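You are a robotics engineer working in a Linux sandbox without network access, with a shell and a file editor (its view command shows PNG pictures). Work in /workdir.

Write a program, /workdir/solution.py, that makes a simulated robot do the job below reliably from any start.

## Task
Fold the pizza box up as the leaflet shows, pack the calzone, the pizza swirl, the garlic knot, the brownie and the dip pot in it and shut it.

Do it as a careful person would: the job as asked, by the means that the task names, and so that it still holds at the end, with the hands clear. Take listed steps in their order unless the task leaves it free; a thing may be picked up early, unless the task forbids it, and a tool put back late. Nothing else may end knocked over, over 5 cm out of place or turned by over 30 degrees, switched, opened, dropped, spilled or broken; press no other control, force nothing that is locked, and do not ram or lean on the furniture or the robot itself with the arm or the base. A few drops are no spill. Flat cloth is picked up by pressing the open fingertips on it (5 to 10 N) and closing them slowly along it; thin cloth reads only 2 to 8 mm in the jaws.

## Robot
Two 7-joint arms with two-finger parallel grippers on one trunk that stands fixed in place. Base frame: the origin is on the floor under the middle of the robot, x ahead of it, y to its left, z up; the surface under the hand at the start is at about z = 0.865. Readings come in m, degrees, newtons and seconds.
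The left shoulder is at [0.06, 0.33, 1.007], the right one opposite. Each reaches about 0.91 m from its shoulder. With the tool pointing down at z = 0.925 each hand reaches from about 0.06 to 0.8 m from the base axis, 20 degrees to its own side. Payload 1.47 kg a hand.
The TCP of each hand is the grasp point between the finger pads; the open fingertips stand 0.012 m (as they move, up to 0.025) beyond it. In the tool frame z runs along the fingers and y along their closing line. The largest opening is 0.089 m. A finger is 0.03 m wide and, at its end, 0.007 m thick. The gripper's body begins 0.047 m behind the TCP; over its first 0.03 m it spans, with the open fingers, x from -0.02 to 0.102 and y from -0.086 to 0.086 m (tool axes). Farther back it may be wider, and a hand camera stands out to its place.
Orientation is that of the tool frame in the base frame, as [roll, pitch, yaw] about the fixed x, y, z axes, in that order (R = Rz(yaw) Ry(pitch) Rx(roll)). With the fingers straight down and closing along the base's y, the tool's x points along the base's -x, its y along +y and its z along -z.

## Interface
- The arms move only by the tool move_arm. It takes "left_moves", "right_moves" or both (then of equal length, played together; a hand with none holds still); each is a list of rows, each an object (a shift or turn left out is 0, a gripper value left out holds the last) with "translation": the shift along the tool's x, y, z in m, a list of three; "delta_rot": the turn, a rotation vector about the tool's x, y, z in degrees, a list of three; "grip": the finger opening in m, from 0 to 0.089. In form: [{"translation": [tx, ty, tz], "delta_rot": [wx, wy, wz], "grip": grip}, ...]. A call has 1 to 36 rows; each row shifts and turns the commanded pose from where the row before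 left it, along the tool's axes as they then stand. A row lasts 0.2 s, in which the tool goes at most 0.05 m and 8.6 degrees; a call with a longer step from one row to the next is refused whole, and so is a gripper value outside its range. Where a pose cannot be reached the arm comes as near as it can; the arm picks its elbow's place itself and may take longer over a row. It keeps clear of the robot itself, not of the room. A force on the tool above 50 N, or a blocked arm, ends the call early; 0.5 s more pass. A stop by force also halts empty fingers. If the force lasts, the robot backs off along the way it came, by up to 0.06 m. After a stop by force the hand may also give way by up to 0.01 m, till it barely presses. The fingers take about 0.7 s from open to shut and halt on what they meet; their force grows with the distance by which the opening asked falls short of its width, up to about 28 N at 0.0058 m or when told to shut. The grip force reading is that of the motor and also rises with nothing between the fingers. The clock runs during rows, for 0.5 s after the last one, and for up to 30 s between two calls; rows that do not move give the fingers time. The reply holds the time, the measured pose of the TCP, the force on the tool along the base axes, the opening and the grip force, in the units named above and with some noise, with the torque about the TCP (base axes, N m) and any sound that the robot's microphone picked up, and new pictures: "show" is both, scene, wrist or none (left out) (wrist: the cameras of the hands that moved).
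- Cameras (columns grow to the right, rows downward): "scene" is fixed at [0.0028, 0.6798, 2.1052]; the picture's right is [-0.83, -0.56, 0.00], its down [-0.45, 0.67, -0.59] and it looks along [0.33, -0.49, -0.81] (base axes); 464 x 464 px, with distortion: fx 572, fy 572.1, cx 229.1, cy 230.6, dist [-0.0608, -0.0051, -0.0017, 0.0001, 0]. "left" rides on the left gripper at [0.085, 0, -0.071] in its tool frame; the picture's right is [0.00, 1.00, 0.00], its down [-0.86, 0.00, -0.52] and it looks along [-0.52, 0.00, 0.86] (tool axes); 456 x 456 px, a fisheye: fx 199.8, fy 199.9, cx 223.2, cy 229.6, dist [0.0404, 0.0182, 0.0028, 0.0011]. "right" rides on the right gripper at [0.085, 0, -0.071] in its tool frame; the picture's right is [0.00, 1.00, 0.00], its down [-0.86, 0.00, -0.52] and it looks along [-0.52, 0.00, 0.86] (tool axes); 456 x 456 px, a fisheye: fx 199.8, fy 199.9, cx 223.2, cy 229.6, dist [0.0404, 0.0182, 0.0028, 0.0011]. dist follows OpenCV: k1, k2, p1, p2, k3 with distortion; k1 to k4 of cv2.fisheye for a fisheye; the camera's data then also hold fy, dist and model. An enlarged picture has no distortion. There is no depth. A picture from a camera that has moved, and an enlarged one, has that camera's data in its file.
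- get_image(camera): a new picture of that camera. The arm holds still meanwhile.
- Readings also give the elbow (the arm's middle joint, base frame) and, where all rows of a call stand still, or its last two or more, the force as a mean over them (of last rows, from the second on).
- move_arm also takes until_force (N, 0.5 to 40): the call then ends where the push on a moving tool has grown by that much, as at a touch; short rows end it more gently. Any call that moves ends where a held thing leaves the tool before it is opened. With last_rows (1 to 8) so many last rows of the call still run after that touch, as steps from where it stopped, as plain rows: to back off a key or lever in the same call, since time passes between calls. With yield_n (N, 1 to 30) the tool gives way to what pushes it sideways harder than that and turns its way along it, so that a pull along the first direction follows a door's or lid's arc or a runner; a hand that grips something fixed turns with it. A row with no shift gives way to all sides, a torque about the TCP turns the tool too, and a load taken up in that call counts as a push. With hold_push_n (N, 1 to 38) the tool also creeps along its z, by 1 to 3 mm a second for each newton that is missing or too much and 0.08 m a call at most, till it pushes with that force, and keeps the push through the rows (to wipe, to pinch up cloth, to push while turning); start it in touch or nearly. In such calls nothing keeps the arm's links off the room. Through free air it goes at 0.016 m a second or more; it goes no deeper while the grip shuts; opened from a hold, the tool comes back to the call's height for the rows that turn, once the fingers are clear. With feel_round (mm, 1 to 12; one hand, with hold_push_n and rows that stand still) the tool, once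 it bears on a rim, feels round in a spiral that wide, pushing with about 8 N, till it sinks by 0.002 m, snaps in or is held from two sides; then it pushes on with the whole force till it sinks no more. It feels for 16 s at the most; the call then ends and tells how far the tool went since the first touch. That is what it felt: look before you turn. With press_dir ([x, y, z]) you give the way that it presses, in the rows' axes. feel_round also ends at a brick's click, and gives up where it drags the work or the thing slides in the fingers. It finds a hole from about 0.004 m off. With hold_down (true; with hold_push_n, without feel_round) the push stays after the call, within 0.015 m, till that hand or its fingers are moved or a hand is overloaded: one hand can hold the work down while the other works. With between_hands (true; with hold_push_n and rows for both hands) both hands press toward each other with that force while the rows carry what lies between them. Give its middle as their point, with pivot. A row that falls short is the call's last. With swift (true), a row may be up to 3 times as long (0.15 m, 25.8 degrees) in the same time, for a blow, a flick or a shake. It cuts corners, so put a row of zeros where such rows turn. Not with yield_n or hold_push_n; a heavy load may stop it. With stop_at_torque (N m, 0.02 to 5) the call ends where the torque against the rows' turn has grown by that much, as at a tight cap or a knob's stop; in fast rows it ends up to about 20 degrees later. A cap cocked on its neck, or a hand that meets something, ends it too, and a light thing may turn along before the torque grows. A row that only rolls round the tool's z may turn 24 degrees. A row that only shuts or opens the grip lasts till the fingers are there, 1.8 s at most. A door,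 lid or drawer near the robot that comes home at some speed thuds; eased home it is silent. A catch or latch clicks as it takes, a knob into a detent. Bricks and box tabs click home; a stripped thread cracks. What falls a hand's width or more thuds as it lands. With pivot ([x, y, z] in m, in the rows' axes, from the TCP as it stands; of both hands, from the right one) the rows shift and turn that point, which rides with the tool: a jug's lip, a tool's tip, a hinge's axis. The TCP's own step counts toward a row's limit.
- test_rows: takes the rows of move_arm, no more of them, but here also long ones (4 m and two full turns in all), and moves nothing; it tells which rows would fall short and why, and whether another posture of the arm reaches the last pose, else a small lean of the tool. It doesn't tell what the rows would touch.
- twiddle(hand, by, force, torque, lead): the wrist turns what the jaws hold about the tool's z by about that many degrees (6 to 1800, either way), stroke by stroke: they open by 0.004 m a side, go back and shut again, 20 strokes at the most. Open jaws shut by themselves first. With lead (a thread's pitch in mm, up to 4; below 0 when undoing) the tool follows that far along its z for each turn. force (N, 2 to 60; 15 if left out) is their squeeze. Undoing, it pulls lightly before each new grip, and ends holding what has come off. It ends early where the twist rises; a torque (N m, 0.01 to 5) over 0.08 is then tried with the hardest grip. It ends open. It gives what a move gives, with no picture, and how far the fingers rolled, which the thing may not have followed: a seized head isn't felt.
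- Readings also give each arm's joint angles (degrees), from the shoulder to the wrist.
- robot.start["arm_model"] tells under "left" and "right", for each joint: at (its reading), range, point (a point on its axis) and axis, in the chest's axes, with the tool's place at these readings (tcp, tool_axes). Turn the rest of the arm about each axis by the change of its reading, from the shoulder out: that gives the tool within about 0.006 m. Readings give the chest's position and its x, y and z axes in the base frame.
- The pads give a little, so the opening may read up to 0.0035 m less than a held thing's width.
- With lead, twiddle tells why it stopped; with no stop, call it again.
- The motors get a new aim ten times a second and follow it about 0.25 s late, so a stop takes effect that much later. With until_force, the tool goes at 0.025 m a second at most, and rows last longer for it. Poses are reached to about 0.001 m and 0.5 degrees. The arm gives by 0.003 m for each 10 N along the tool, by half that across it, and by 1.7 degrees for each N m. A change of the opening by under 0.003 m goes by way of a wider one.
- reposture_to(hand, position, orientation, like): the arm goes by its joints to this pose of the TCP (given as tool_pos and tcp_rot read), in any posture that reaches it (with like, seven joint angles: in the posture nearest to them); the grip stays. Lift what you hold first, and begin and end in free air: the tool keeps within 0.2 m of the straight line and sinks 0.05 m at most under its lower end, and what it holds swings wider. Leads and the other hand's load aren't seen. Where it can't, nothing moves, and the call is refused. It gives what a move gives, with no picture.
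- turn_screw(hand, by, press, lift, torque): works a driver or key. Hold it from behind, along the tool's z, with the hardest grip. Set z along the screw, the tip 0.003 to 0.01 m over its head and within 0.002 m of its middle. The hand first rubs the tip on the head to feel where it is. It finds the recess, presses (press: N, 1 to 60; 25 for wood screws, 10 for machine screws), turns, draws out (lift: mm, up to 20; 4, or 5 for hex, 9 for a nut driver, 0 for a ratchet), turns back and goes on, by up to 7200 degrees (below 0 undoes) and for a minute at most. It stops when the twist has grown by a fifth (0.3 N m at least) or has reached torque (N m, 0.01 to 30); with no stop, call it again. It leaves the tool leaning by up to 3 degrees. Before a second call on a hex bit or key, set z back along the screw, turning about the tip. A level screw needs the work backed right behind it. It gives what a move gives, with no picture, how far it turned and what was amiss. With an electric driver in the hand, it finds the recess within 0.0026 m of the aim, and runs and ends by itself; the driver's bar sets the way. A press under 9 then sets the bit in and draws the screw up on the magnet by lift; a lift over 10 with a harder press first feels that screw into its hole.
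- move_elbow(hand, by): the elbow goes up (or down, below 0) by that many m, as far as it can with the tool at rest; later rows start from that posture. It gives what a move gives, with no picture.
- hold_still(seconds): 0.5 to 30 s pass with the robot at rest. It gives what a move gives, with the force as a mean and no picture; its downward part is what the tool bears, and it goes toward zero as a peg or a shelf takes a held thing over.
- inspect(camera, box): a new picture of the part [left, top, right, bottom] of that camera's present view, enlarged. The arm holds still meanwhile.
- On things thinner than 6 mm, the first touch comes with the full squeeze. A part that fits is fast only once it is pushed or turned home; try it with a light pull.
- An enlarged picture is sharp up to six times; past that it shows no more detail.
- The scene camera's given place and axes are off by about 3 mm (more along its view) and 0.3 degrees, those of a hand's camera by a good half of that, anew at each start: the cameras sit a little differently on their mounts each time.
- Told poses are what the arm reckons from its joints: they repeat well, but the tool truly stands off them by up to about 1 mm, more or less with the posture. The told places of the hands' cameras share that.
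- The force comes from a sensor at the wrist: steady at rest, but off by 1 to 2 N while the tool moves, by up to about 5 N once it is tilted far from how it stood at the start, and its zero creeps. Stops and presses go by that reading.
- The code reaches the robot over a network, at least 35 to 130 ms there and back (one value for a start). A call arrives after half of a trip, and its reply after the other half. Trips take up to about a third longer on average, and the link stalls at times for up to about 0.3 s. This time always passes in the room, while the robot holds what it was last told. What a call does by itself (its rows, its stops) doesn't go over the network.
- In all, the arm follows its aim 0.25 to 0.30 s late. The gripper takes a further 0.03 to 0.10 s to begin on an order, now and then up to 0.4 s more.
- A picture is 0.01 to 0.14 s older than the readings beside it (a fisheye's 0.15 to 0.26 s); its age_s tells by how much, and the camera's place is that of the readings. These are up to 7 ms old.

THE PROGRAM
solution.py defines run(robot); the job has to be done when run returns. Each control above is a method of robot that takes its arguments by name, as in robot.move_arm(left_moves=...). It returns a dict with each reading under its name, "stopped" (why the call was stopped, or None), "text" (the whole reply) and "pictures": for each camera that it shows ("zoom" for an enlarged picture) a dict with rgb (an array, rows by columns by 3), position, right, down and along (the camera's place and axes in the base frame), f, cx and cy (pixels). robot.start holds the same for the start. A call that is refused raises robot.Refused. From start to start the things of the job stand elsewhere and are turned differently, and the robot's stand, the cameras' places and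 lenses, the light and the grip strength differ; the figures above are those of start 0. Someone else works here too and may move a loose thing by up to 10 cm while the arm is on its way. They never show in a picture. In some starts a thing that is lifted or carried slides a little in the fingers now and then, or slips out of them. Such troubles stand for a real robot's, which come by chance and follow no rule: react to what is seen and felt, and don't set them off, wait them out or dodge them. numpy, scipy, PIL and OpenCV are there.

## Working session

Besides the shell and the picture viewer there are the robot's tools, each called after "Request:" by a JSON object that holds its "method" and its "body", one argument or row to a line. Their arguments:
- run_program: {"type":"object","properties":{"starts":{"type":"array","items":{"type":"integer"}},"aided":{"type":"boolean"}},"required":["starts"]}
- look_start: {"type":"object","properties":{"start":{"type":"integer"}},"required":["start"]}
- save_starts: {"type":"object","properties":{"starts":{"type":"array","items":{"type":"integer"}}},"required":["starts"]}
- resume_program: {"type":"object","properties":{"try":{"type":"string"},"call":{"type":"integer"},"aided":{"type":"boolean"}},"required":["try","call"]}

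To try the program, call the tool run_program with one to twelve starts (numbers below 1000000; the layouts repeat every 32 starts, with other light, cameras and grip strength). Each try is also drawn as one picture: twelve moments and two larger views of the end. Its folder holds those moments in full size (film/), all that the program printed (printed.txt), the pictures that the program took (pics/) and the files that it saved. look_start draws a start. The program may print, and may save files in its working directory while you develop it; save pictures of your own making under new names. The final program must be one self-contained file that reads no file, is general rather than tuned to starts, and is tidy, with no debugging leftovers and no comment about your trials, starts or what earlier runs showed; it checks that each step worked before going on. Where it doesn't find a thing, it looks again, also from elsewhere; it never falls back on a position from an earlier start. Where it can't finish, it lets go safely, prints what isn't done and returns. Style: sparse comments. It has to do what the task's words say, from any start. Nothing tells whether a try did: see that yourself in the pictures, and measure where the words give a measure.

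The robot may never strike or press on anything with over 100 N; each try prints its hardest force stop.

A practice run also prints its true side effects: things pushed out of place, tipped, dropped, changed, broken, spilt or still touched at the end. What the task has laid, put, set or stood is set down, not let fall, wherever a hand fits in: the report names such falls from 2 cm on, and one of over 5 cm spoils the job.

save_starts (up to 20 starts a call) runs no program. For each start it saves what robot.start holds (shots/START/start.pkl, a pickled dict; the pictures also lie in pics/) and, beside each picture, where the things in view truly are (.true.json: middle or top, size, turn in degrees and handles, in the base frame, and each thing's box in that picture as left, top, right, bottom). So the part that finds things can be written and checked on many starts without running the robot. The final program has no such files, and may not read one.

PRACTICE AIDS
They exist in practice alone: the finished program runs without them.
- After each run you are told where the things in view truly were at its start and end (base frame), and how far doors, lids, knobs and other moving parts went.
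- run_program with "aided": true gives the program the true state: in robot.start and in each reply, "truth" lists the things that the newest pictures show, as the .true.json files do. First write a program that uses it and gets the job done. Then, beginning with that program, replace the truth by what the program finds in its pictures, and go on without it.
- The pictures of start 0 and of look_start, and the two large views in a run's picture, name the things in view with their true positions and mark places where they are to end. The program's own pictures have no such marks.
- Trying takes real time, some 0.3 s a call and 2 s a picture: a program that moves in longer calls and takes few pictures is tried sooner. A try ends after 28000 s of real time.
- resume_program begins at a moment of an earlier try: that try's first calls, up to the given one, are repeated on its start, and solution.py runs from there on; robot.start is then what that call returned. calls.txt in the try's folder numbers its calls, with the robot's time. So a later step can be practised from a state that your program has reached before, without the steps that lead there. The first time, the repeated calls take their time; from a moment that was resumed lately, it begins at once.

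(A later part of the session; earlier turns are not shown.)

```bash
cd /workdir && ls && wc -l src/*.py solution.py && cat mk
```

```text
__pycache__
dev
last
log
mk
pics
rs
runs
shots
solution.py
src
st
start0
tools
view
    52 src/a_base.py
   104 src/b_model.py
   205 src/c_vision.py
    92 src/c_wfood.py
   220 src/d_arms.py
   559 src/e_job.py
    10 src/z_run.py
  1339 solution.py
  2581 total
#!/bin/bash
# ./mk 'devrun(robot,...)'  -> dev solution ; ./mk final -> final solution
cd /workdir
if [ "$1" = final ]; then cat src/[a-z]_*.py > solution.py; else
cat src/[a-y]_*.py dev/hook.py > solution.py
if [ -f "$1" ]; then cat "$1" >> solution.py; else printf 'def run(robot):\n    %s\n' "$1" >> solution.py; fi; fi
python3 -m py_compile solution.py
```

```bash
cd /workdir && cat src/a_base.py src/d_arms.py
```

```text
"""Fold a flat pizza box, pack it and shut it.

Lengths are in mm and angles in degrees. The box frame has its origin on the table under the
middle of the box's floor, X toward the lid, Y to the left and Z up.
"""
import re
from collections import namedtuple
from contextlib import suppress

import cv2
import numpy as np
from scipy.optimize import least_squares
from scipy.spatial.transform import Rotation

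LEFT, RIGHT = 1, -1
ARM = {LEFT: 'left', RIGHT: 'right'}
TABLE = 865.0
X, Y, Z = np.eye(3)


class Failed(Exception):
    pass


def vec(*v):
    return np.array(v, float)


def unit(v):
    return np.asarray(v, float) / (np.linalg.norm(v, axis=-1, keepdims=True) + 1e-12)


def sin(a):
    return np.sin(np.radians(a))


def cos(a):
    return np.cos(np.radians(a))


def rot(axis, angle):
    return Rotation.from_rotvec(unit(axis) * np.radians(angle)).as_matrix()


def to_world(pose, points):
    """Points of a frame that lies on the table at pose (x, y, yaw), in the base frame."""
    return np.asarray(points, float) @ rot(Z, pose[2]).T + vec(pose[0], pose[1], TABLE)


def to_local(pose, points):
    return (np.asarray(points, float) - vec(pose[0], pose[1], TABLE)) @ rot(Z, pose[2])


# ---------------------------------------------------------------- the arms

NARROW_SIDE = (-15.2, 0, 0)
REACH = 628


def attitude(yaw, lean_x, lean_y):
    """The fingers down and turned by yaw, with the hand's body then leaning toward x and y."""
    return Rotation.from_rotvec(np.radians([-lean_y, lean_x, 0])).as_matrix() @ rot(Z, yaw) @ np.diag([-1., 1, -1])


def attitude_of(R, hand):
    up = -R[:, 2]
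    lean = unit(up[:2]) * np.degrees(np.arccos(np.clip(up[2], -1, 1)))
    level = R @ np.diag([-1., 1, -1])
    level = (attitude(0, *lean) @ np.diag([-1., 1, -1])).T @ level
    yaw, lowest = np.degrees(np.arctan2(level[1, 0], level[0, 0])), -35 if hand == LEFT else -335
    return vec((yaw - lowest) % 360 + lowest, *lean)


def shoulder(hand):
    return vec(60, 330 * hand, 1007)


def stretch(hand, tcp, R):
    """The way from the shoulder to the wrist."""
    back = tcp - 247 * R[:, 2] - shoulder(hand)
    return back - 76 * unit(back - (back @ R[:, 2]) * R[:, 2])


def elbow_rise(way):
    """How steeply the upper arm stands while the elbow is straight above that way."""
    length = np.linalg.norm(way)
    return np.degrees(np.arccos(np.clip((length ** 2 - 34700) / (595 * length), -1, 1)) + np.arcsin(way[2] / length))


def elbow_side(way):
    """How far to the right of its shoulder the elbow's housing reaches."""
    return unit(way[:2]) @ (71, -298 * cos(elbow_rise(way))) + 40


Aim = namedtuple('Aim', 'tcp att gap rows')


def eased(hand, point, att, spot, elbow_room):
    """The attitude with as much more lean as the arm's reach and the room for its elbow call for."""
    att, home = vec(*att), vec(0, *unit((shoulder(hand) - point)[:2]))
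    for _ in range(36):
        R = attitude(*att)
        way = stretch(hand, point - R @ spot, R)
        if np.linalg.norm(way) > REACH:
            att += home
        elif hand == RIGHT and elbow_side(way) > elbow_room and way[1] > 0 and att[1] < 24:
            att[1] += 1
        else:
            break
    return att


class At:
    """A waypoint in the box frame for a spot of the fingertips (off, in tool axes from their middle).

    The fingertips' lowest corner stays at or above floor. A rigid waypoint keeps its attitude
    however awkward that is for the arm.
    """

    def __init__(self, point, att, gap=0, off=(0, 0, 0), rows=1, floor=-np.inf, rigid=False):
        self.point, self.att, self.gap, self.off = vec(*point), vec(*att), gap, vec(*off)
        self.rows, self.floor, self.rigid = rows, floor, rigid

    def resolve(self, hand, frame, elbow_room=np.inf):
        point, spot = to_world(frame, self.point), fingertip(self.gap) * Z + self.off
        att = vec(self.att[0] + frame[2], *(rot(Z, frame[2]) @ vec(*self.att[1:], 0))[:2])
        if not self.rigid:
            att = eased(hand, point, att, spot, elbow_room)
        R = attitude(*att)
        lowest = (point - R @ self.off)[2] - 15.2 * abs(R[2, 0]) - (self.gap / 2 + 6.5) * abs(R[2, 1])
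        return Aim(point - R @ spot + Z * max(0, TABLE + self.floor - lowest), att, self.gap, self.rows)


class Arms:
    def __init__(self, robot):
        self.robot, self.now = robot, robot.start
        self.frame, self.elbow_room = vec(0, 0, 0), 115
        self.aims, self.passed, self.pressing, self.clicks = {}, {}, {}, 0
        for hand in ARM:
            self.settle(hand)

    def read(self, hand, what):
        return np.array(self.now[f'{ARM[hand]}_{what}'], float)

    def tool(self, hand):
        R = Rotation.from_euler('xyz', self.read(hand, 'tcp_rot'), degrees=True).as_matrix()
        return self.read(hand, 'tool_pos') * 1000, R

    def gap(self, hand):
        return float(self.read(hand, 'finger_gap')) * 1000

    def tip(self, hand, off=(0, 0, 0)):
        tcp, R = self.tool(hand)
        return to_local(self.frame, tcp + R @ (vec(0, 0, fingertip(self.gap(hand))) + off))

    def settle(self, hand):
        """Go on from where the hand really is."""
        tcp, R = self.tool(hand)
        self.aims[hand] = Aim(tcp, attitude_of(R, hand), None, 1)

    def rows(self, hand, way, step):
        last, rows = self.aims[hand], []
        tcp, R = last.tcp, attitude(*last.att)
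        for index, aim in enumerate(way):
            aim = aim.resolve(hand, self.frame, self.elbow_room) if isinstance(aim, At) else aim
            shift, turn = aim.tcp - last.tcp, aim.att - last.att
            n = max(aim.rows, int(np.ceil(max(np.linalg.norm(shift) / step, np.linalg.norm(turn) / 7.5) - 1e-6)))
            for share in np.arange(1, n + 1) / n:
                here = Aim(last.tcp + shift * share, last.att + turn * share, aim.gap, 1)
                R1 = attitude(*here.att)
                row = {'translation': (R.T @ (here.tcp - tcp) / 1000).tolist(),
                       'delta_rot': np.degrees(Rotation.from_matrix(R.T @ R1).as_rotvec()).tolist()}
                if aim.gap is not None:
                    row['grip'] = min(aim.gap / 1000, .089)
                rows.append((row, here, index))
                tcp, R = here.tcp, R1
            last = aim
        return rows

    def move(self, ways, step=45, **options):
        """Play waypoints for one hand or both. Returns why the robot stopped early, if it did."""
        for hand in ways:
            if hand in self.pressing:
                self.settle(hand)
                self.move({hand: [self.aims[hand]._replace(tcp=self.aims[hand].tcp - 30 * self.pressing.pop(hand), rows=2)]})
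                self.settle(hand)
            free = np.linalg.norm(self.read(hand, 'force')) < 1.5
            if free and np.linalg.norm(self.tool(hand)[0] - self.aims[hand].tcp) > 2:
                self.settle(hand)
        plans = {hand: self.rows(hand, way, step) for hand, way in ways.items()}
        count = max(map(len, plans.values()))
        for plan in plans.values():
            plan += [({}, *plan[-1][1:])] * (count - len(plan))
        for i in range(0, count, 36):
            moves = {f'{ARM[hand]}_moves': [row for row, _, _ in plan[i:i + 36]] for hand, plan in plans.items()}
            self.now = self.robot.move_arm(**moves, **options)
            for hand, plan in plans.items():
                self.aims[hand] = plan[i:i + 36][-1][1]
            self.clicks += self.now['text'].count('click')
            stopped = self.now['stopped']
            astray = 'out of reach' in self.now['text'] and any(
                np.linalg.norm(self.tool(hand)[0] - self.aims[hand].tcp) > 12 for hand in plans)
            if stopped or astray:
                row = re.search(r'in row (\d+)', stopped or '')
                for hand, plan in plans.items():
                    self.settle(hand)
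                    self.passed[hand] = plan[min(i + int(row[1]) - 1, count - 1) if row else i][2]
                if stopped and ('left the tool' in stopped or 'until_force' in options):
                    return stopped
                raise Failed(stopped or 'a pose was out of reach')
        return None

    def go(self, hand, *way, **options):
        return self.move({hand: way}, **options)

    def insist(self, hand, way, **options):
        """Go through the waypoints even where the robot stops because something slips in the fingers."""
        way = list(way)
        for _ in range(len(way) + 3):
            if not self.go(hand, *way, **options):
                return
            del way[:self.passed[hand]]

    def rise(self, hand, height):
        """The aim straight above the hand at which its fingertips are at least that high."""
        aim, spot = self.aims[hand], fingertip(self.gap(hand)) * Z
        tip = aim.tcp + attitude(*aim.att) @ spot
        tip[2] = max(tip[2] + 25 * (hand in self.pressing), TABLE + height)
        att = eased(hand, tip, aim.att, spot, self.elbow_room)
        return Aim(tip - attitude(*att) @ spot, att, None, 1)

    def over(self, hand, point, height):
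        """Up to height, across, and down to the waypoint."""
        above = At((*point.point[:2], max(point.point[2], height)), point.att, point.gap, point.off)
        return [self.rise(hand, height), above, point]

    def unwind(self, hand):
        """Put the elbow back on top and the last joint in its range; left alone, the joints wind up."""
        joints, (tcp, R) = self.read(hand, 'joint angles'), self.tool(hand)
        yaw, *lean = attitude_of(R, hand)
        way = stretch(hand, tcp, R)
        swing = -hand * np.degrees(np.arctan2(way[1], way[0]))
        if abs(joints[2]) > 14 or abs(swing - 180 + hand * yaw - joints[6]) > 120:
            turn = max(hand * yaw, 60)
            like = [swing, 80 - elbow_rise(way), 0, joints[3], 0, joints[5], swing - 180 + turn]
            angles = Rotation.from_matrix(attitude(hand * turn, *lean)).as_euler('xyz', degrees=True)
            with suppress(self.robot.Refused):
                self.now = self.robot.reposture_to(hand=ARM[hand], position=(tcp / 1000).tolist(),
                                                   orientation=angles.tolist(), like=[float(a) for a in like])
            self.settle(hand)

    def close(self, hand, waypoint):
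        """Close the fingers in one stroke, and wait till they have stopped seeking their place."""
        aim = waypoint.resolve(hand, self.frame, self.elbow_room)
        self.go(hand, aim._replace(gap=None), aim)
        gaps = [self.gap(hand)]
        while len(gaps) < 3 or len(gaps) < 9 and np.ptp(gaps[-3:]) > .5:
            self.wait(.5)
            gaps.append(self.gap(hand))

    def press(self, hand, force, bias=(0, 0)):
        """Bear down and keep the push; the slant toward the shoulder cancels the arm's sideways give."""
        tcp, R = self.tool(hand)
        way = .4 * vec(*unit((shoulder(hand) - tcp)[:2]), 0) - Z + rot(Z, self.frame[2]) @ vec(*bias, 0)
        self.now = self.robot.move_arm(**{f'{ARM[hand]}_moves': [{}] * 4}, hold_push_n=force, hold_down=True,
                                       press_dir=(R.T @ unit(way)).tolist())
        self.settle(hand)
        self.pressing[hand] = way

    def wait(self, seconds):
        self.now = self.robot.hold_still(seconds=seconds)
```

```bash
cd /workdir && cat src/e_job.py src/z_run.py
```

```text
# ---------------------------------------------------------------- the job

BOARD = 12
SLOTS = {'calzone': (4, 0), 'pizza swirl': (55, -36), 'garlic knot': (-45, -36), 'brownie': (-45, 36), 'dip pot': (55, 36)}


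def sided(hand, lean_x=0, lean_out=0):
    """Jaws closing along X, the camera on the hand's own side."""
    return 270 * hand, lean_x, lean_out * hand


def lid_point(angle, along, above, y):
    """A point of the lid while it stands in line with the back wall."""
    return 91.6 + along * cos(angle) - above * sin(angle), y, 1.5 + along * sin(angle) + above * cos(angle)


class Job:
    def __init__(self, robot):
        self.robot, self.arms = robot, Arms(robot)
        self.angles, self.views, self.food = {}, [], {}
        self.white = {hand: View(robot.start['pictures'][ARM[hand]]).white for hand in ARM}
        self.mounts = {hand: np.zeros(6) for hand in ARM}

    # Looking

    def view(self, hand):
        arms, picture = self.arms, self.robot.get_image(camera=ARM[hand])['pictures'][ARM[hand]]
        view = View(picture, [(*arms.tool(h), arms.gap(h)) for h in ARM], self.white[hand])
        view.mount(self.mounts[hand], arms.tool(hand)[1])
        return view

    def stand_back(self, x=20, height=165):
        arms = self.arms
        arms.move({hand: arms.over(hand, At((x, 115 * hand, height), sided(hand, 0, 4)), height) for hand in ARM})
        for hand in ARM:
            arms.unwind(hand)

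    def look(self, *hinges, x=20, height=165):
        """Find the box anew with both hand cameras, and the angles of the hinges (name, least, most)."""
        arms = self.arms
        for more, span in ((0, 14), (0, 130), (60, 200)):
            if span != 130:
                self.stand_back(x, height + more)
                self.views = [self.view(hand) for hand in ARM]
            pose, match = fit_pose(self.views, self.angles, arms.frame, span, span / 4)
            for name, low, high in hinges:
                self.angles[name] = fit_hinge(self.views, self.angles, pose, name, low, high)
            pose, match = fit_pose(self.views, self.angles, pose, 3, 1)
            if match > .42:
                arms.frame = pose
                return match
        raise Failed('the box is not to be seen')

    def likeliest(self, *options):
        """The set of hinge angles that fits the last pictures best."""
        return max(options, key=lambda angles: fit_pose(self.views, {**self.angles, **angles}, self.arms.frame, 2, .5)[1])

    def survey(self):
        arms = self.arms
        for hand in ARM:
            if arms.read(hand, 'joint angles')[6] > 0:
                arms.unwind(hand)
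        self.views = [self.view(hand) for hand in ARM]
        arms.frame = fit_pose(self.views[1:], {}, vec(480, -180, 0), 200, 45)[0]
        shots = []
        for _ in range(4):
            earlier = [(hand, view, arms.tool(hand)[1], fit_pose([view], {}, arms.frame)[0])
                       for hand, view in zip(ARM, self.views)]
            before = arms.frame
            self.look()
            shots = earlier + [(hand, view, arms.tool(hand)[1], fit_pose([view], {}, arms.frame)[0])
                               for hand, view in zip(ARM, self.views)]
            if np.abs(arms.frame - before).max() < 9:
                break
            arms.move({hand: [At((0, 125 * hand, 180), (180 * hand, 0, 4 * hand))] for hand in ARM})
            self.views = [self.view(hand) for hand in ARM]
        arms.frame, self.mounts = calibrate(shots)
        lane = find_lane([view for _, view, _, _ in shots], arms.frame)
        if lane is None:
            raise Failed("the table's edge is not to be seen")
        self.front_edge, self.right_edge, self.things = lane
        arms.elbow_room = max(115, -185 - self.right_edge)
        return True

    # Folding

    def hold_and_reach(self, worker, start, hold_x, force, bias=0):
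        """The other hand pins the card down at hold_x while the worker goes to its start."""
        arms, holder = self.arms, -worker
        pin = [At((hold_x, 36 * holder, z), sided(holder, 0, 22), floor=6, rows=rows) for z, rows in ((24, 1), (0, 3))]
        arms.move({holder: arms.over(holder, pin[0], 100) + pin[1:], worker: arms.over(worker, start, 100)})
        arms.press(holder, force, (0, bias * worker))

    def crease(self, hand, name, x, push, top, dip, hold_x):
        """Catch a flat panel by its edge, turn it over past upright, and let it spring back."""
        arms, (hinge, edge) = self.arms, np.percentile(np.abs(PANELS[name][3])[:, 1], (0, 100))
        width, far = edge - hinge, np.linalg.norm((to_world(arms.frame, (x, hand * edge, 0)) - shoulder(hand))[:2])

        def at(out, z, rows=1):
            return At((x, hand * (hinge + out), z), sided(hand, np.interp(far, (690, 780), (-6, -28))), 0, NARROW_SIDE, rows)

        def face(angle):
            r = width - 7
            return r * cos(angle) + 1.5 * sin(angle), 1.5 + r * sin(angle) - 1.5 * cos(angle)

        def catch(r):
            arms.go(hand, at(width + 7, 6, 3))
            idle = arms.read(hand, 'force')
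            for _ in range(3):
                arms.go(hand, at(width + 7, -4), until_force=3, step=2)
                z = arms.tip(hand, NARROW_SIDE)[2]
                if z < 3:
                    break
            else:
                if hand == LEFT:
                    arms.go(hand, at(width + 7, 80))
                    self.slide(arms.frame - (0, 20, 0))
                raise Failed('something lies under the finger')
            arms.go(hand, at(r, z, 8), *[at(r * cos(a), z + r * sin(a), 2) for a in range(6, 61, 6)])
            if np.linalg.norm(arms.read(hand, 'force') - idle) > 5:
                return True
            arms.go(hand, at(width + 7, 50, 2))
            return False

        self.hold_and_reach(hand, at(width + 7, 20), hold_x, 28, .15)
        if self.angles.get(name, 0) > 50:
            z = .55 * width
        elif any(catch(width - push - more) for more in (0, 3, 5)):
            z = arms.tip(hand, NARROW_SIDE)[2] - 2.5
        else:
            return
        out, down = face(top)
        arms.go(hand, at(15, z, 3), at(6, z + 1, 2), *[at(*face(a), 2) for a in [*range(100, top, 10), top]],
                at(out + .2 * dip, down - dip, 4))
        arms.wait(8)
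        arms.go(hand, *[at(*face(a), 2) for a in range(top, 60, -10)], at(24, 70))

    def raise_side(self, hand):
        name, ears = f'{ARM[hand]} side', [f'{ARM[hand]} {end} ear' for end in ('front', 'back')]
        self.crease(hand, name, -10, 10, 150, 17, -10)
        self.angles.update({name: 92, **{ear: -37 for ear in ears}})
        self.look((name, 0, 120), *[(ear, -60, 20) for ear in ears])
        return self.angles[name] > 80

    def slide(self, target):
        """Carry the box over the table by its right side wall."""
        arms, start = self.arms, self.arms.frame.copy()
        lean = np.interp(max(start[0], target[0]), (440, 560), (8, -8))

        def there():
            return (np.abs(target - arms.frame - (0, 5, 0)) < (14, 10, 3)).all()

        def at(z, gap, rows=3):
            return At((0, -86.5, z), (-180, lean, 0), gap, rows=rows, rigid=True)

        if there():
            return True
        arms.move({RIGHT: arms.over(RIGHT, at(70, 36), 120), LEFT: [At((-30, 230, 200), sided(LEFT, 0, 10))]})
        arms.go(RIGHT, at(26, 36), at(26, 0, 4))
        if arms.gap(RIGHT) > 1.2:
            way = []
            for share in np.linspace(0, 1, 13):
                arms.frame = start + (target - start) * (share ** 1.5, share ** .7, share ** .7)
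                way.append(at(27, 0, 2).resolve(RIGHT, arms.frame))
            arms.go(RIGHT, *way, at(26, 0, 2))
        arms.go(RIGHT, at(26, 36, 4), at(80, 36))
        self.look()
        return there()

    def fold_ear(self, hand, end, hold):
        arms, name = self.arms, f"{ARM[hand]} {'back' if end > 0 else 'front'} ear"

        def at(out, inward, lean=20, z=15, rows=2):
            return At((end * (88.2 + out), hand * (86.5 - inward), z), sided(hand, -6 * end, lean), rows=rows, floor=6)

        if hold:
            self.hold_and_reach(hand, at(48, -64), 0, 15)
        else:
            arms.go(hand, *arms.over(hand, at(48, -64), 70))
        arms.go(hand, at(48, -40), at(51, -20), at(51, 0), at(45, 16), at(34, 27), at(18, 35), at(0, 42, 5),
                at(-18, 44, 5, 11), at(-27, 31, 5, 11, 3))
        arms.wait(4 if end > 0 else 1.5)
        arms.go(hand, at(-20, 45, 5), at(25, 45, 5, rows=3), at(25, 45, 5, 70))
        self.angles[name] = 88
        return name

    def fold_ears(self, hand):
        ears = [self.fold_ear(hand, 1, True), self.fold_ear(hand, -1, False)]
        self.look((f'{ARM[hand]} side', 70, 110), *[(ear, -50, 130) for ear in ears])
        return all(self.angles[ear] > 70 for ear in ears)

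    def square_sides(self):
        arms = self.arms

        def at(hand, y, z, rows=1):
            return At((-40, hand * y, z), sided(hand, -6), 0, NARROW_SIDE, rows)

        arms.move({hand: arms.over(hand, at(hand, 108, 36), 80) for hand in ARM})
        arms.move({hand: [at(hand, 86.5, 36, 8), at(hand, 86.5, 36), at(hand, 104, 36, 6), at(hand, 104, 80)] for hand in ARM})
        sides = [f'{side} side' for side in ARM.values()]
        self.look(*[(side, 70, 110) for side in sides], *[(f'{side} front ear', 60, 120) for side in ARM.values()])
        return all(self.angles[side] > 86 for side in sides)

    def roll_front(self):
        arms, hand, y, clicks = self.arms, LEFT, 18, self.arms.clicks

        def back(x, z, rows):
            return At((x, y, z), sided(hand, -10, 16), 0, (0, 13.3 * hand, -20), rows)

        def tip(x, z, rows=2):
            return At((x, y, z), sided(hand, 0, 12), 0, (0, 6.5 * hand, 0), rows)

        def jaw(x, z, gap, lean=0, finger=1):
            return At((x, y, z), sided(hand, lean, 10), gap, (0, finger * hand * gap / 2, 0), 3)

        def over_wall(x, z, gap=0, rows=3):
            return At((x, y, z), sided(hand, 0, 8), gap, rows=rows)

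        standing = self.angles.get('front', 0)
        if standing < 25:
            self.hold_and_reach(hand, back(-208, 30, 1), 60, 22)
            arms.go(hand, back(-202, 1.5, 3), back(-187, 1.5, 6),
                    *[back(-91.6 - 95.5 * cos(a), 1.5 + 95.5 * sin(a), 2) for a in (4, 8, 12, 16, 22, 28, 34, 40, 46, 54, 62, 70)])
            arms.go(hand, tip(-110, 80), tip(-94, 84, 3),
                    *[tip(-88 + 37 * sin(a) - 3 * cos(a), 51 + 36 * cos(a)) for a in range(15, 91, 15)])
            arms.insist(hand, [jaw(-52, 51, gap, 8) for gap in (0, 25, 52)] + [jaw(-52, 50, 52, -22), jaw(-52, 42, 50, -22)])
        elif standing < 80:
            self.hold_and_reach(hand, jaw(-145, 70, 85, -30, -1), 60, 22)
            arms.insist(hand, [jaw(*pose, -1) for pose in (
                (-140, 30, 85, -30), (-112, 38, 85, -30), (-92, 42, 85, -30), (-92, 42, 50, -28), (-92, 32, 45, -22), (-93, 22, 45, -22))])
        else:
            self.hold_and_reach(hand, over_wall(-86, 70, 36), 60, 22)
            arms.insist(hand, [over_wall(-86, 13, 36, 6)])
        if standing < 80:
            arms.insist(hand, [jaw(*pose) for pose in (
                (-53, 32, 48, -22), (-57, 23, 42, -16), (-63, 16, 33, -7),
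                (-66, 12, 29), (-70, 12, 24), (-74, 13, 20), (-79, 14, 15), (-84, 15, 10), (-88, 15, 0))])
        if arms.gap(hand) > 10.5 or standing > 80:
            arms.insist(hand, [over_wall(-87, 13, max(22, arms.gap(hand)), 4), over_wall(-88, 15, 0, 5)])
        jammed, wide = arms.gap(hand) > 18, arms.gap(hand) + 21
        arms.insist(hand, [over_wall(-88, 15, wide, 6), over_wall(-88, 70, wide)])
        if not jammed:
            arms.insist(hand, [over_wall(-86, 70, 0, 4), over_wall(-86, 60)])
            arms.go(hand, over_wall(-86, 40, rows=1), until_force=15)
        self.angles.update(front=89, rim=84, inner=95)
        self.look()
        self.angles.update(self.likeliest(dict(front=89), *[dict(front=a, rim=a, inner=a) for a in range(0, 51, 10)]))
        return self.angles['front'] == 89 and arms.clicks > clicks

    def fold_wing(self, hand):
        name = f'{ARM[hand]} wing'
        self.crease(hand, name, 202, 13, 166, 0, 195)
        self.angles[name] = 94
        self.look((name, 0, 120), x=110)
        return self.angles[name] > 89

    def raise_lid(self):
        """The right hand lifts the lid by its wing; the left one then turns the flap in."""
        arms = self.arms
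        lean, slant = np.interp(arms.frame[0], (435, 540), (14, -4)), self.angles['right wing'] - 90

        def wing(angle, gap=0, above=22, rows=2):
            att = attitude_of(rot(Y, -angle) @ attitude(-180, lean, slant), RIGHT)
            return At(lid_point(angle, 115, above, above * sin(slant) - 82.2), att, gap, rows=rows, rigid=True)

        def flap(angle, y=52, gap=0, rows=2):
            point = lid_point(88, 220.4, 0, y) + 30 * vec(cos(88 + angle), 0, sin(88 + angle))
            return At(point, (272 - angle, 0, 85), gap, rows=rows, rigid=True)

        self.hold_and_reach(RIGHT, wing(0, 30, 60), 10, 20)
        arms.go(RIGHT, wing(0, 30, rows=3), wing(0, rows=4))
        arms.go(RIGHT, *[wing(a) for a in (5, *range(10, 81, 10), 88)])
        arms.go(LEFT, *arms.over(LEFT, flap(0, 130, 50), 200))
        arms.go(LEFT, flap(0, 52, 50, 4), flap(0, rows=5))
        arms.go(LEFT, *[flap(a) for a in (*range(10, 71, 10), 76, 82, 88)])
        arms.wait(6)
        arms.go(LEFT, *[flap(a) for a in (80, 70, 60, 52)], flap(52, 52, 30, 3), flap(52, 130, 30, 3))
        arms.go(RIGHT, *[wing(a) for a in (80, 70, 60, 50, 42)], wing(42, 30, rows=4), wing(42, 30, 70, 3))
        self.angles.update(back=30, lid=0, flap=50)
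        self.look(('back', 0, 70), ('lid', -20, 30), ('flap', 0, 100), height=200)
        return self.angles['flap'] > 35

    def place(self, x, inside, *needs):
        """A pose square to the table near x, at least so far inside its front edge.

        For each need (from X, to X, Y) nothing else stands nearer than Y on the box's left.
        """
        x = np.clip(x, self.front_edge + inside, self.front_edge + 225)
        ahead, aside = (self.things - (x, 0)).T
        free = [aside[(ahead > first) & (ahead < last)].min(initial=np.inf) - room for first, last, room in needs]
        return vec(x, min(max(-175, self.right_edge + 200), *free), 0)

    # Packing

    def spy(self, hand, middle, support=BOARD, span=150):
        """Note the food that a hand's camera shows round a point of the base frame."""
        view = self.view(hand)
        window = (max(middle[0] - span, self.front_edge - 10), min(middle[0] + span, self.front_edge + 330),
                  middle[1] - span, middle[1] + span)
        found = find_food(view, window, support)
        self.food.update(found)
        return view, found

    def search(self, name):
        arms = self.arms
        self.park(RIGHT)
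        lane_end = self.things[:, 1].min(initial=arms.frame[1] + 400)
        for y in (lane_end + 170, arms.frame[1] + 30, lane_end + 340, lane_end + 40):
            spot = vec(self.front_edge + 50, y, TABLE + 185)
            arms.go(LEFT, arms.rise(LEFT, 150), At(to_local(arms.frame, spot), (180, 0, 0), 80))
            if name in self.spy(LEFT, spot + 100 * X, span=260)[1]:
                return
        raise Failed(f'the {name} is not to be seen')

    def park(self, hand, beyond=0):
        spot = (-10, -235, 200) if hand == RIGHT else (-60, max(beyond, 0) + 310, 220)
        if np.linalg.norm(self.arms.tip(hand) - spot) > 60:
            self.arms.go(hand, self.arms.rise(hand, 150), At(spot, (180 * hand, 0, 0), 60))

    def grasp_yaw(self, name):
        """The hand's yaw (box frame, near 180) at which its fingers have the most room beside a food."""
        frame, food = self.arms.frame, FOODS[name]
        middle = to_local(frame, self.food[name].point)
        others = [to_local(frame, seen.point) for other, seen in self.food.items() if other != name]
        period = 180 if food.length > food.width else 90 if food.shape > 2 else 15
        first = (self.food[name].yaw - frame[2]) % period if period > 15 else 0

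        def merit(yaw):
            pads = [middle + rot(Z, yaw) @ vec(x, y * (food.width / 2 + 14), 0) for x in (-12, 12) for y in (-1, 1)]
            gaps = [np.linalg.norm((pad - other)[:2]) - 30 for pad in pads for other in others]
            gaps += [abs(np.abs(pad[:2]).max() - 87) - 9 for pad in pads]
            return min(*gaps, 5) - abs(yaw - 180) / 30

        return max(90 + (np.arange(first, 180, period) - 90) % 180, key=merit)

    def aim_at(self, hand, name):
        """Look from straight above and from over the jaws. Gives the food's foot and the hand's attitude."""
        arms, food = self.arms, FOODS[name]
        for _ in range(4):
            att = (self.grasp_yaw(name) - 360 * (hand == RIGHT), 0, 0)
            rough = to_local(arms.frame, self.food[name].point)
            arms.go(hand, arms.rise(hand, 90), At((*rough[:2], 105), att, food.width + 30, (85, 0, 0)))
            above, first = self.spy(hand, self.food[name].point)
            if name not in first:
                break
            att = (self.grasp_yaw(name) - 360 * (hand == RIGHT), 0, 0)
            rough = to_local(arms.frame, first[name].point)
            arms.go(hand, At((*rough[:2], 72), att, food.width + 30))
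            aslant, second = self.spy(hand, first[name].point, span=90)
            if name in second:
                point, miss = crossing(above.eye, first[name].point, aslant.eye, second[name].point)
                foot = to_local(arms.frame, point) - food.height * Z
                turned = (first[name].yaw - second[name].yaw + 45) % 90 - 45 if food.shape > 2 else 0
                if miss < 5 and -8 < foot[2] < 28 and abs(turned) < 15:
                    return foot, att
        self.food.pop(name)
        return None

    def holds(self, hand):
        """Whether the fingers squeeze something; a weak reading is taken again."""
        forces = [self.arms.read(hand, 'finger_force')]
        while len(forces) < 3 and np.mean(forces) < .8:
            self.arms.wait(.5)
            forces.append(self.arms.read(hand, 'finger_force'))
        return np.mean(forces) > .35

    def pick(self, hand, name, foot, att):
        """Close on a food no harder than it takes to lift it. Gives the fingertips' height over its foot, and their gap."""
        arms, food = self.arms, FOODS[name]
        low, wide = max(foot[2], 0) + 4, food.width + 13

        def at(z, gap, rows=2):
            return At((*foot[:2], z), att, gap, rows=rows)

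        arms.go(hand, at(low + 28, wide))
        if arms.go(hand, at(low, wide), until_force=3, step=4):
            low = arms.tip(hand)[2] + 3
            if low > foot[2] + 14:
                arms.go(hand, at(75, wide))
                return None
        for gap in food.width - food.squeeze - vec(0, 2):
            arms.close(hand, at(low, gap, 1))
            if self.holds(hand):
                return low - max(foot[2], 0), gap
            arms.insist(hand, [at(low + 1, wide)])
        arms.go(hand, at(75, wide))
        return None

    def pack(self, name):
        arms, food = self.arms, FOODS[name]
        if name not in self.food:
            self.search(name)
        slot, start = vec(*SLOTS[name], 3), to_local(arms.frame, self.food[name].point)
        hand = min(ARM, key=lambda h: max(650, *[np.linalg.norm((to_world(arms.frame, p) - shoulder(h))[:2]) - 15 * h
                                                 for p in (start, slot)]) - h)
        self.park(-hand, start[1])
        arms.go(hand, arms.rise(hand, 125))
        arms.unwind(hand)
        aimed = self.aim_at(hand, name)
        held = aimed and self.pick(hand, name, *aimed)
        if not held:
            return False
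        (foot, att), (grip_height, gap) = aimed, held
        turned = sided(hand) if food.length > food.width else (180 * hand, 0, 0)

        def at(point, z, att=turned, rows=1):
            aim = At((*point[:2], z + grip_height), att, gap, rows=rows).resolve(hand, arms.frame, arms.elbow_room)
            return aim._replace(gap=None)

        def carry(*way, **options):
            arms.go(hand, *way, **options)
            return self.holds(hand)

        gate = slot + (foot - slot) * min(1, (135 - slot[1]) / max(foot[1] - slot[1], 1e-6))
        try:
            kept = carry(at(foot, max(foot[2], 0) + 10, att, rows=3)) and carry(at(foot, 41, att), at(gate, 41), step=28)
            if kept and np.abs(foot[:2]).max() > 100:
                self.glance(hand)
                arms.insist(hand, [at(gate, 55, rows=2), at(slot, 55)], step=25)
            kept = kept and carry(at(slot, 30, rows=2))
        finally:
            self.set_down(hand, grip_height + 2.5, food.width + 7)
        self.food.pop(name)
        return name in self.packed(hand) and kept

    def set_down(self, hand, lowest, gap):
        """Lower the fingertips till something bears them or they are that low, open, and rise."""
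        arms = self.arms

        def at(z, gap=None, rows=1):
            aim = arms.aims[hand]
            return Aim(aim.tcp + (z - arms.tip(hand)[2]) * Z, aim.att, gap, rows)

        arms.go(hand, at(lowest), until_force=3, step=4)
        z = arms.tip(hand)[2]
        arms.insist(hand, [at(z + 1, gap, 4), at(max(z + 30, 75), gap, 4)])

    def glance(self, hand):
        """Check with one camera, from where it is, that the box has not been moved."""
        views = [self.view(hand)]
        pose, match = fit_pose(views, self.angles, self.arms.frame, 6, 2)
        if match < .4:
            pose, match = fit_pose(views, self.angles, self.arms.frame, 130, 32)
        if match >= .4 and np.abs(pose - self.arms.frame).max() > 7:
            self.arms.frame = pose

    def packed(self, hand):
        """The foods that lie in the box, where neither the flap nor the wings will meet them."""
        arms, names = self.arms, []
        arms.go(hand, arms.rise(hand, 110), At((-70, 0, 125), (180 * hand, 0, 0), 80))
        self.glance(hand)
        for name, seen in self.spy(hand, arms.frame, 3)[1].items():
            food, (x, y, _) = FOODS[name], to_local(arms.frame, seen.point)
            half = np.abs(rot(Z, seen.yaw - arms.frame[2])[:2, :2]) @ (food.length - food.width, 0) / 2 + food.width / 2
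            if x - half[0] > -74 and x + half[0] < 88 and abs(y) + half[1] < 77:
                names.append(name)
        return names

    def check_food(self):
        hand = min(ARM, key=lambda h: np.linalg.norm(self.arms.tip(h)))
        self.park(-hand)
        self.food.clear()
        packed = self.packed(hand)
        return all([self.pack(name) for name in FOODS if name not in packed])

    # Shutting

    def shut(self):
        """The right hand draws the lid over; the left one holds the box and then tucks the flap in."""
        arms, y = self.arms, -30

        def wall(z, gap, rows=3):
            return At((-88.2, 25 + .47 * z, z), (90, 0, 25), gap, rows=rows, rigid=True)

        def hook(angle, out=0):
            point = vec(*lid_point(angle, 220.4, -1.5, y)) + out * X
            return At(point, (-180, -8 * (90 - angle) / 60, -10), 0, (-15.2, 0, -18), 2)

        def top(angle, along, rows=2):
            point = 91.6 - along * cos(angle) + 1.5 * sin(angle), y, 50.2 + along * sin(angle) + 1.5 * cos(angle)
            return At(point, (-180, 0, -12), 0, NARROW_SIDE, rows)

        def stop(x, z):
            return At((x, 0, z), (0, -25, 0), 70, NARROW_SIDE, 3)

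        def tuck(x, z):
            return At((x, 20, z), (0, -10, 20), 0, NARROW_SIDE, 3)

        rest, ready = int(self.angles['back']), At((-150, 40, 80), (0, -15, 15), 70)
        if self.angles['lid'] < 60:
            arms.move({LEFT: arms.over(LEFT, wall(80, 22), 130), RIGHT: [arms.rise(RIGHT, 200), hook(75, 60)]})
            arms.go(LEFT, wall(32, 22), wall(32, 0))
            arms.go(RIGHT, *arms.over(RIGHT, hook(rest, 25), 200), *[hook(a) for a in np.linspace(rest, 86, 8)], top(88, 140))
            arms.wait(3)
            arms.go(RIGHT, *[top(t, 140, 1) for t in (98, 108, 118)])
            arms.insist(LEFT, [wall(32, 22), wall(75, 22), ready])
        else:
            arms.move({LEFT: arms.over(LEFT, ready, 200), RIGHT: arms.over(RIGHT, top(118, 140), 200)})
        arms.go(LEFT, stop(-110, 35), stop(-93.5, 35))
        arms.go(RIGHT, *[top(t, 140, 1) for t in (108, 98)], top(85, 110), top(70, 105), top(60, 100))
        if arms.go(RIGHT, top(50, 95), top(42, 90), top(36, 85), top(30, 80), until_force=12):
            raise Failed('the lid catches on something')
        arms.go(RIGHT, top(25, 65, 3), top(20, 50, 3))
        arms.go(LEFT, stop(-122, 40), tuck(-125, 80), *[tuck(*p) for p in ((-108, 80), (-104, 78), (-97, 71), (-88, 63), (-76, 57))])
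        arms.go(RIGHT, top(24, 70, 3), *[top(t, 80, 3) for t in (18, 12, 6)], top(2, 80))
        arms.go(LEFT, tuck(-110, 62), tuck(-130, 120))
        arms.go(RIGHT, top(-1.5, 80, 3))
        arms.wait(6)
        arms.go(RIGHT, top(10, 80, 6), top(40, 95, 3))
        self.angles.update(back=88, lid=92, flap=86)
        self.look(height=200)
        ajar = [dict(back=back, lid=lid, flap=50) for back, lid in ((80, 86), (64, 83), (55, 50), (42, 20), (30, 0))]
        self.angles.update(self.likeliest(dict(back=88), *ajar))
        return self.angles['back'] == 88

    def let_go(self):
        """Open whatever is pinched, and take both hands straight up."""
        arms = self.arms
        for hand in ARM:
            arms.settle(hand)
            if arms.gap(hand) > 1.2 and self.holds(hand):
                arms.insist(hand, [arms.aims[hand]._replace(gap=arms.gap(hand) + 16, rows=4)])
            arms.insist(hand, [arms.rise(hand, 150)])

    def attempt(self, step, tries=3):
        upset = False
        for _ in range(tries):
            try:
                if upset:
                    self.let_go()
                    self.look(height=200)
                    upset = False
                if step():
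                    return True
            except (Failed, self.robot.Refused) as trouble:
                print(trouble)
                upset = True
        return False

    def steps(self):
        return [
            ('raise the right side', lambda: self.raise_side(RIGHT)),
            ('make room on the left', lambda: self.slide(self.place(485, 40, (-170, 170, 180), (170, 360, 135)))),
            ('raise the left side', lambda: self.raise_side(LEFT)),
            ('turn the left ears in', lambda: self.fold_ears(LEFT)),
            ('turn the right ears in', lambda: self.fold_ears(RIGHT)),
            ("bring the front wall to the table's edge", lambda: self.slide(self.place(min(435, self.front_edge + 160), 40, (-200, 360, 120), (175, 225, 170)))),
            ('square the sides', self.square_sides),
            ('roll the front wall over', self.roll_front),
            ('crease the right wing', lambda: self.fold_wing(RIGHT)),
            ('crease the left wing', lambda: self.fold_wing(LEFT)),
            ('slide the box onto the table', lambda: self.slide(self.place(480 if self.arms.elbow_room < 140 else 435, 108, (-110, 360, 115)))),
            ('raise the lid and turn its flap in', self.raise_lid),
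            *[(f'pack the {name}', lambda name=name: self.pack(name)) for name in FOODS],
            ('see that all the food is in', self.check_food),
            ('shut the lid', self.shut),
        ]



def run(robot):
    job = Job(robot)
    left = [('find the box', job.survey), *job.steps()]
    while left and job.attempt(left[0][1]):
        del left[0]
    with suppress(Failed, robot.Refused):
        job.let_go()
    print('Not done: ' + ', '.join(name for name, _ in left) if left else 'The box is folded, packed and shut.')
```

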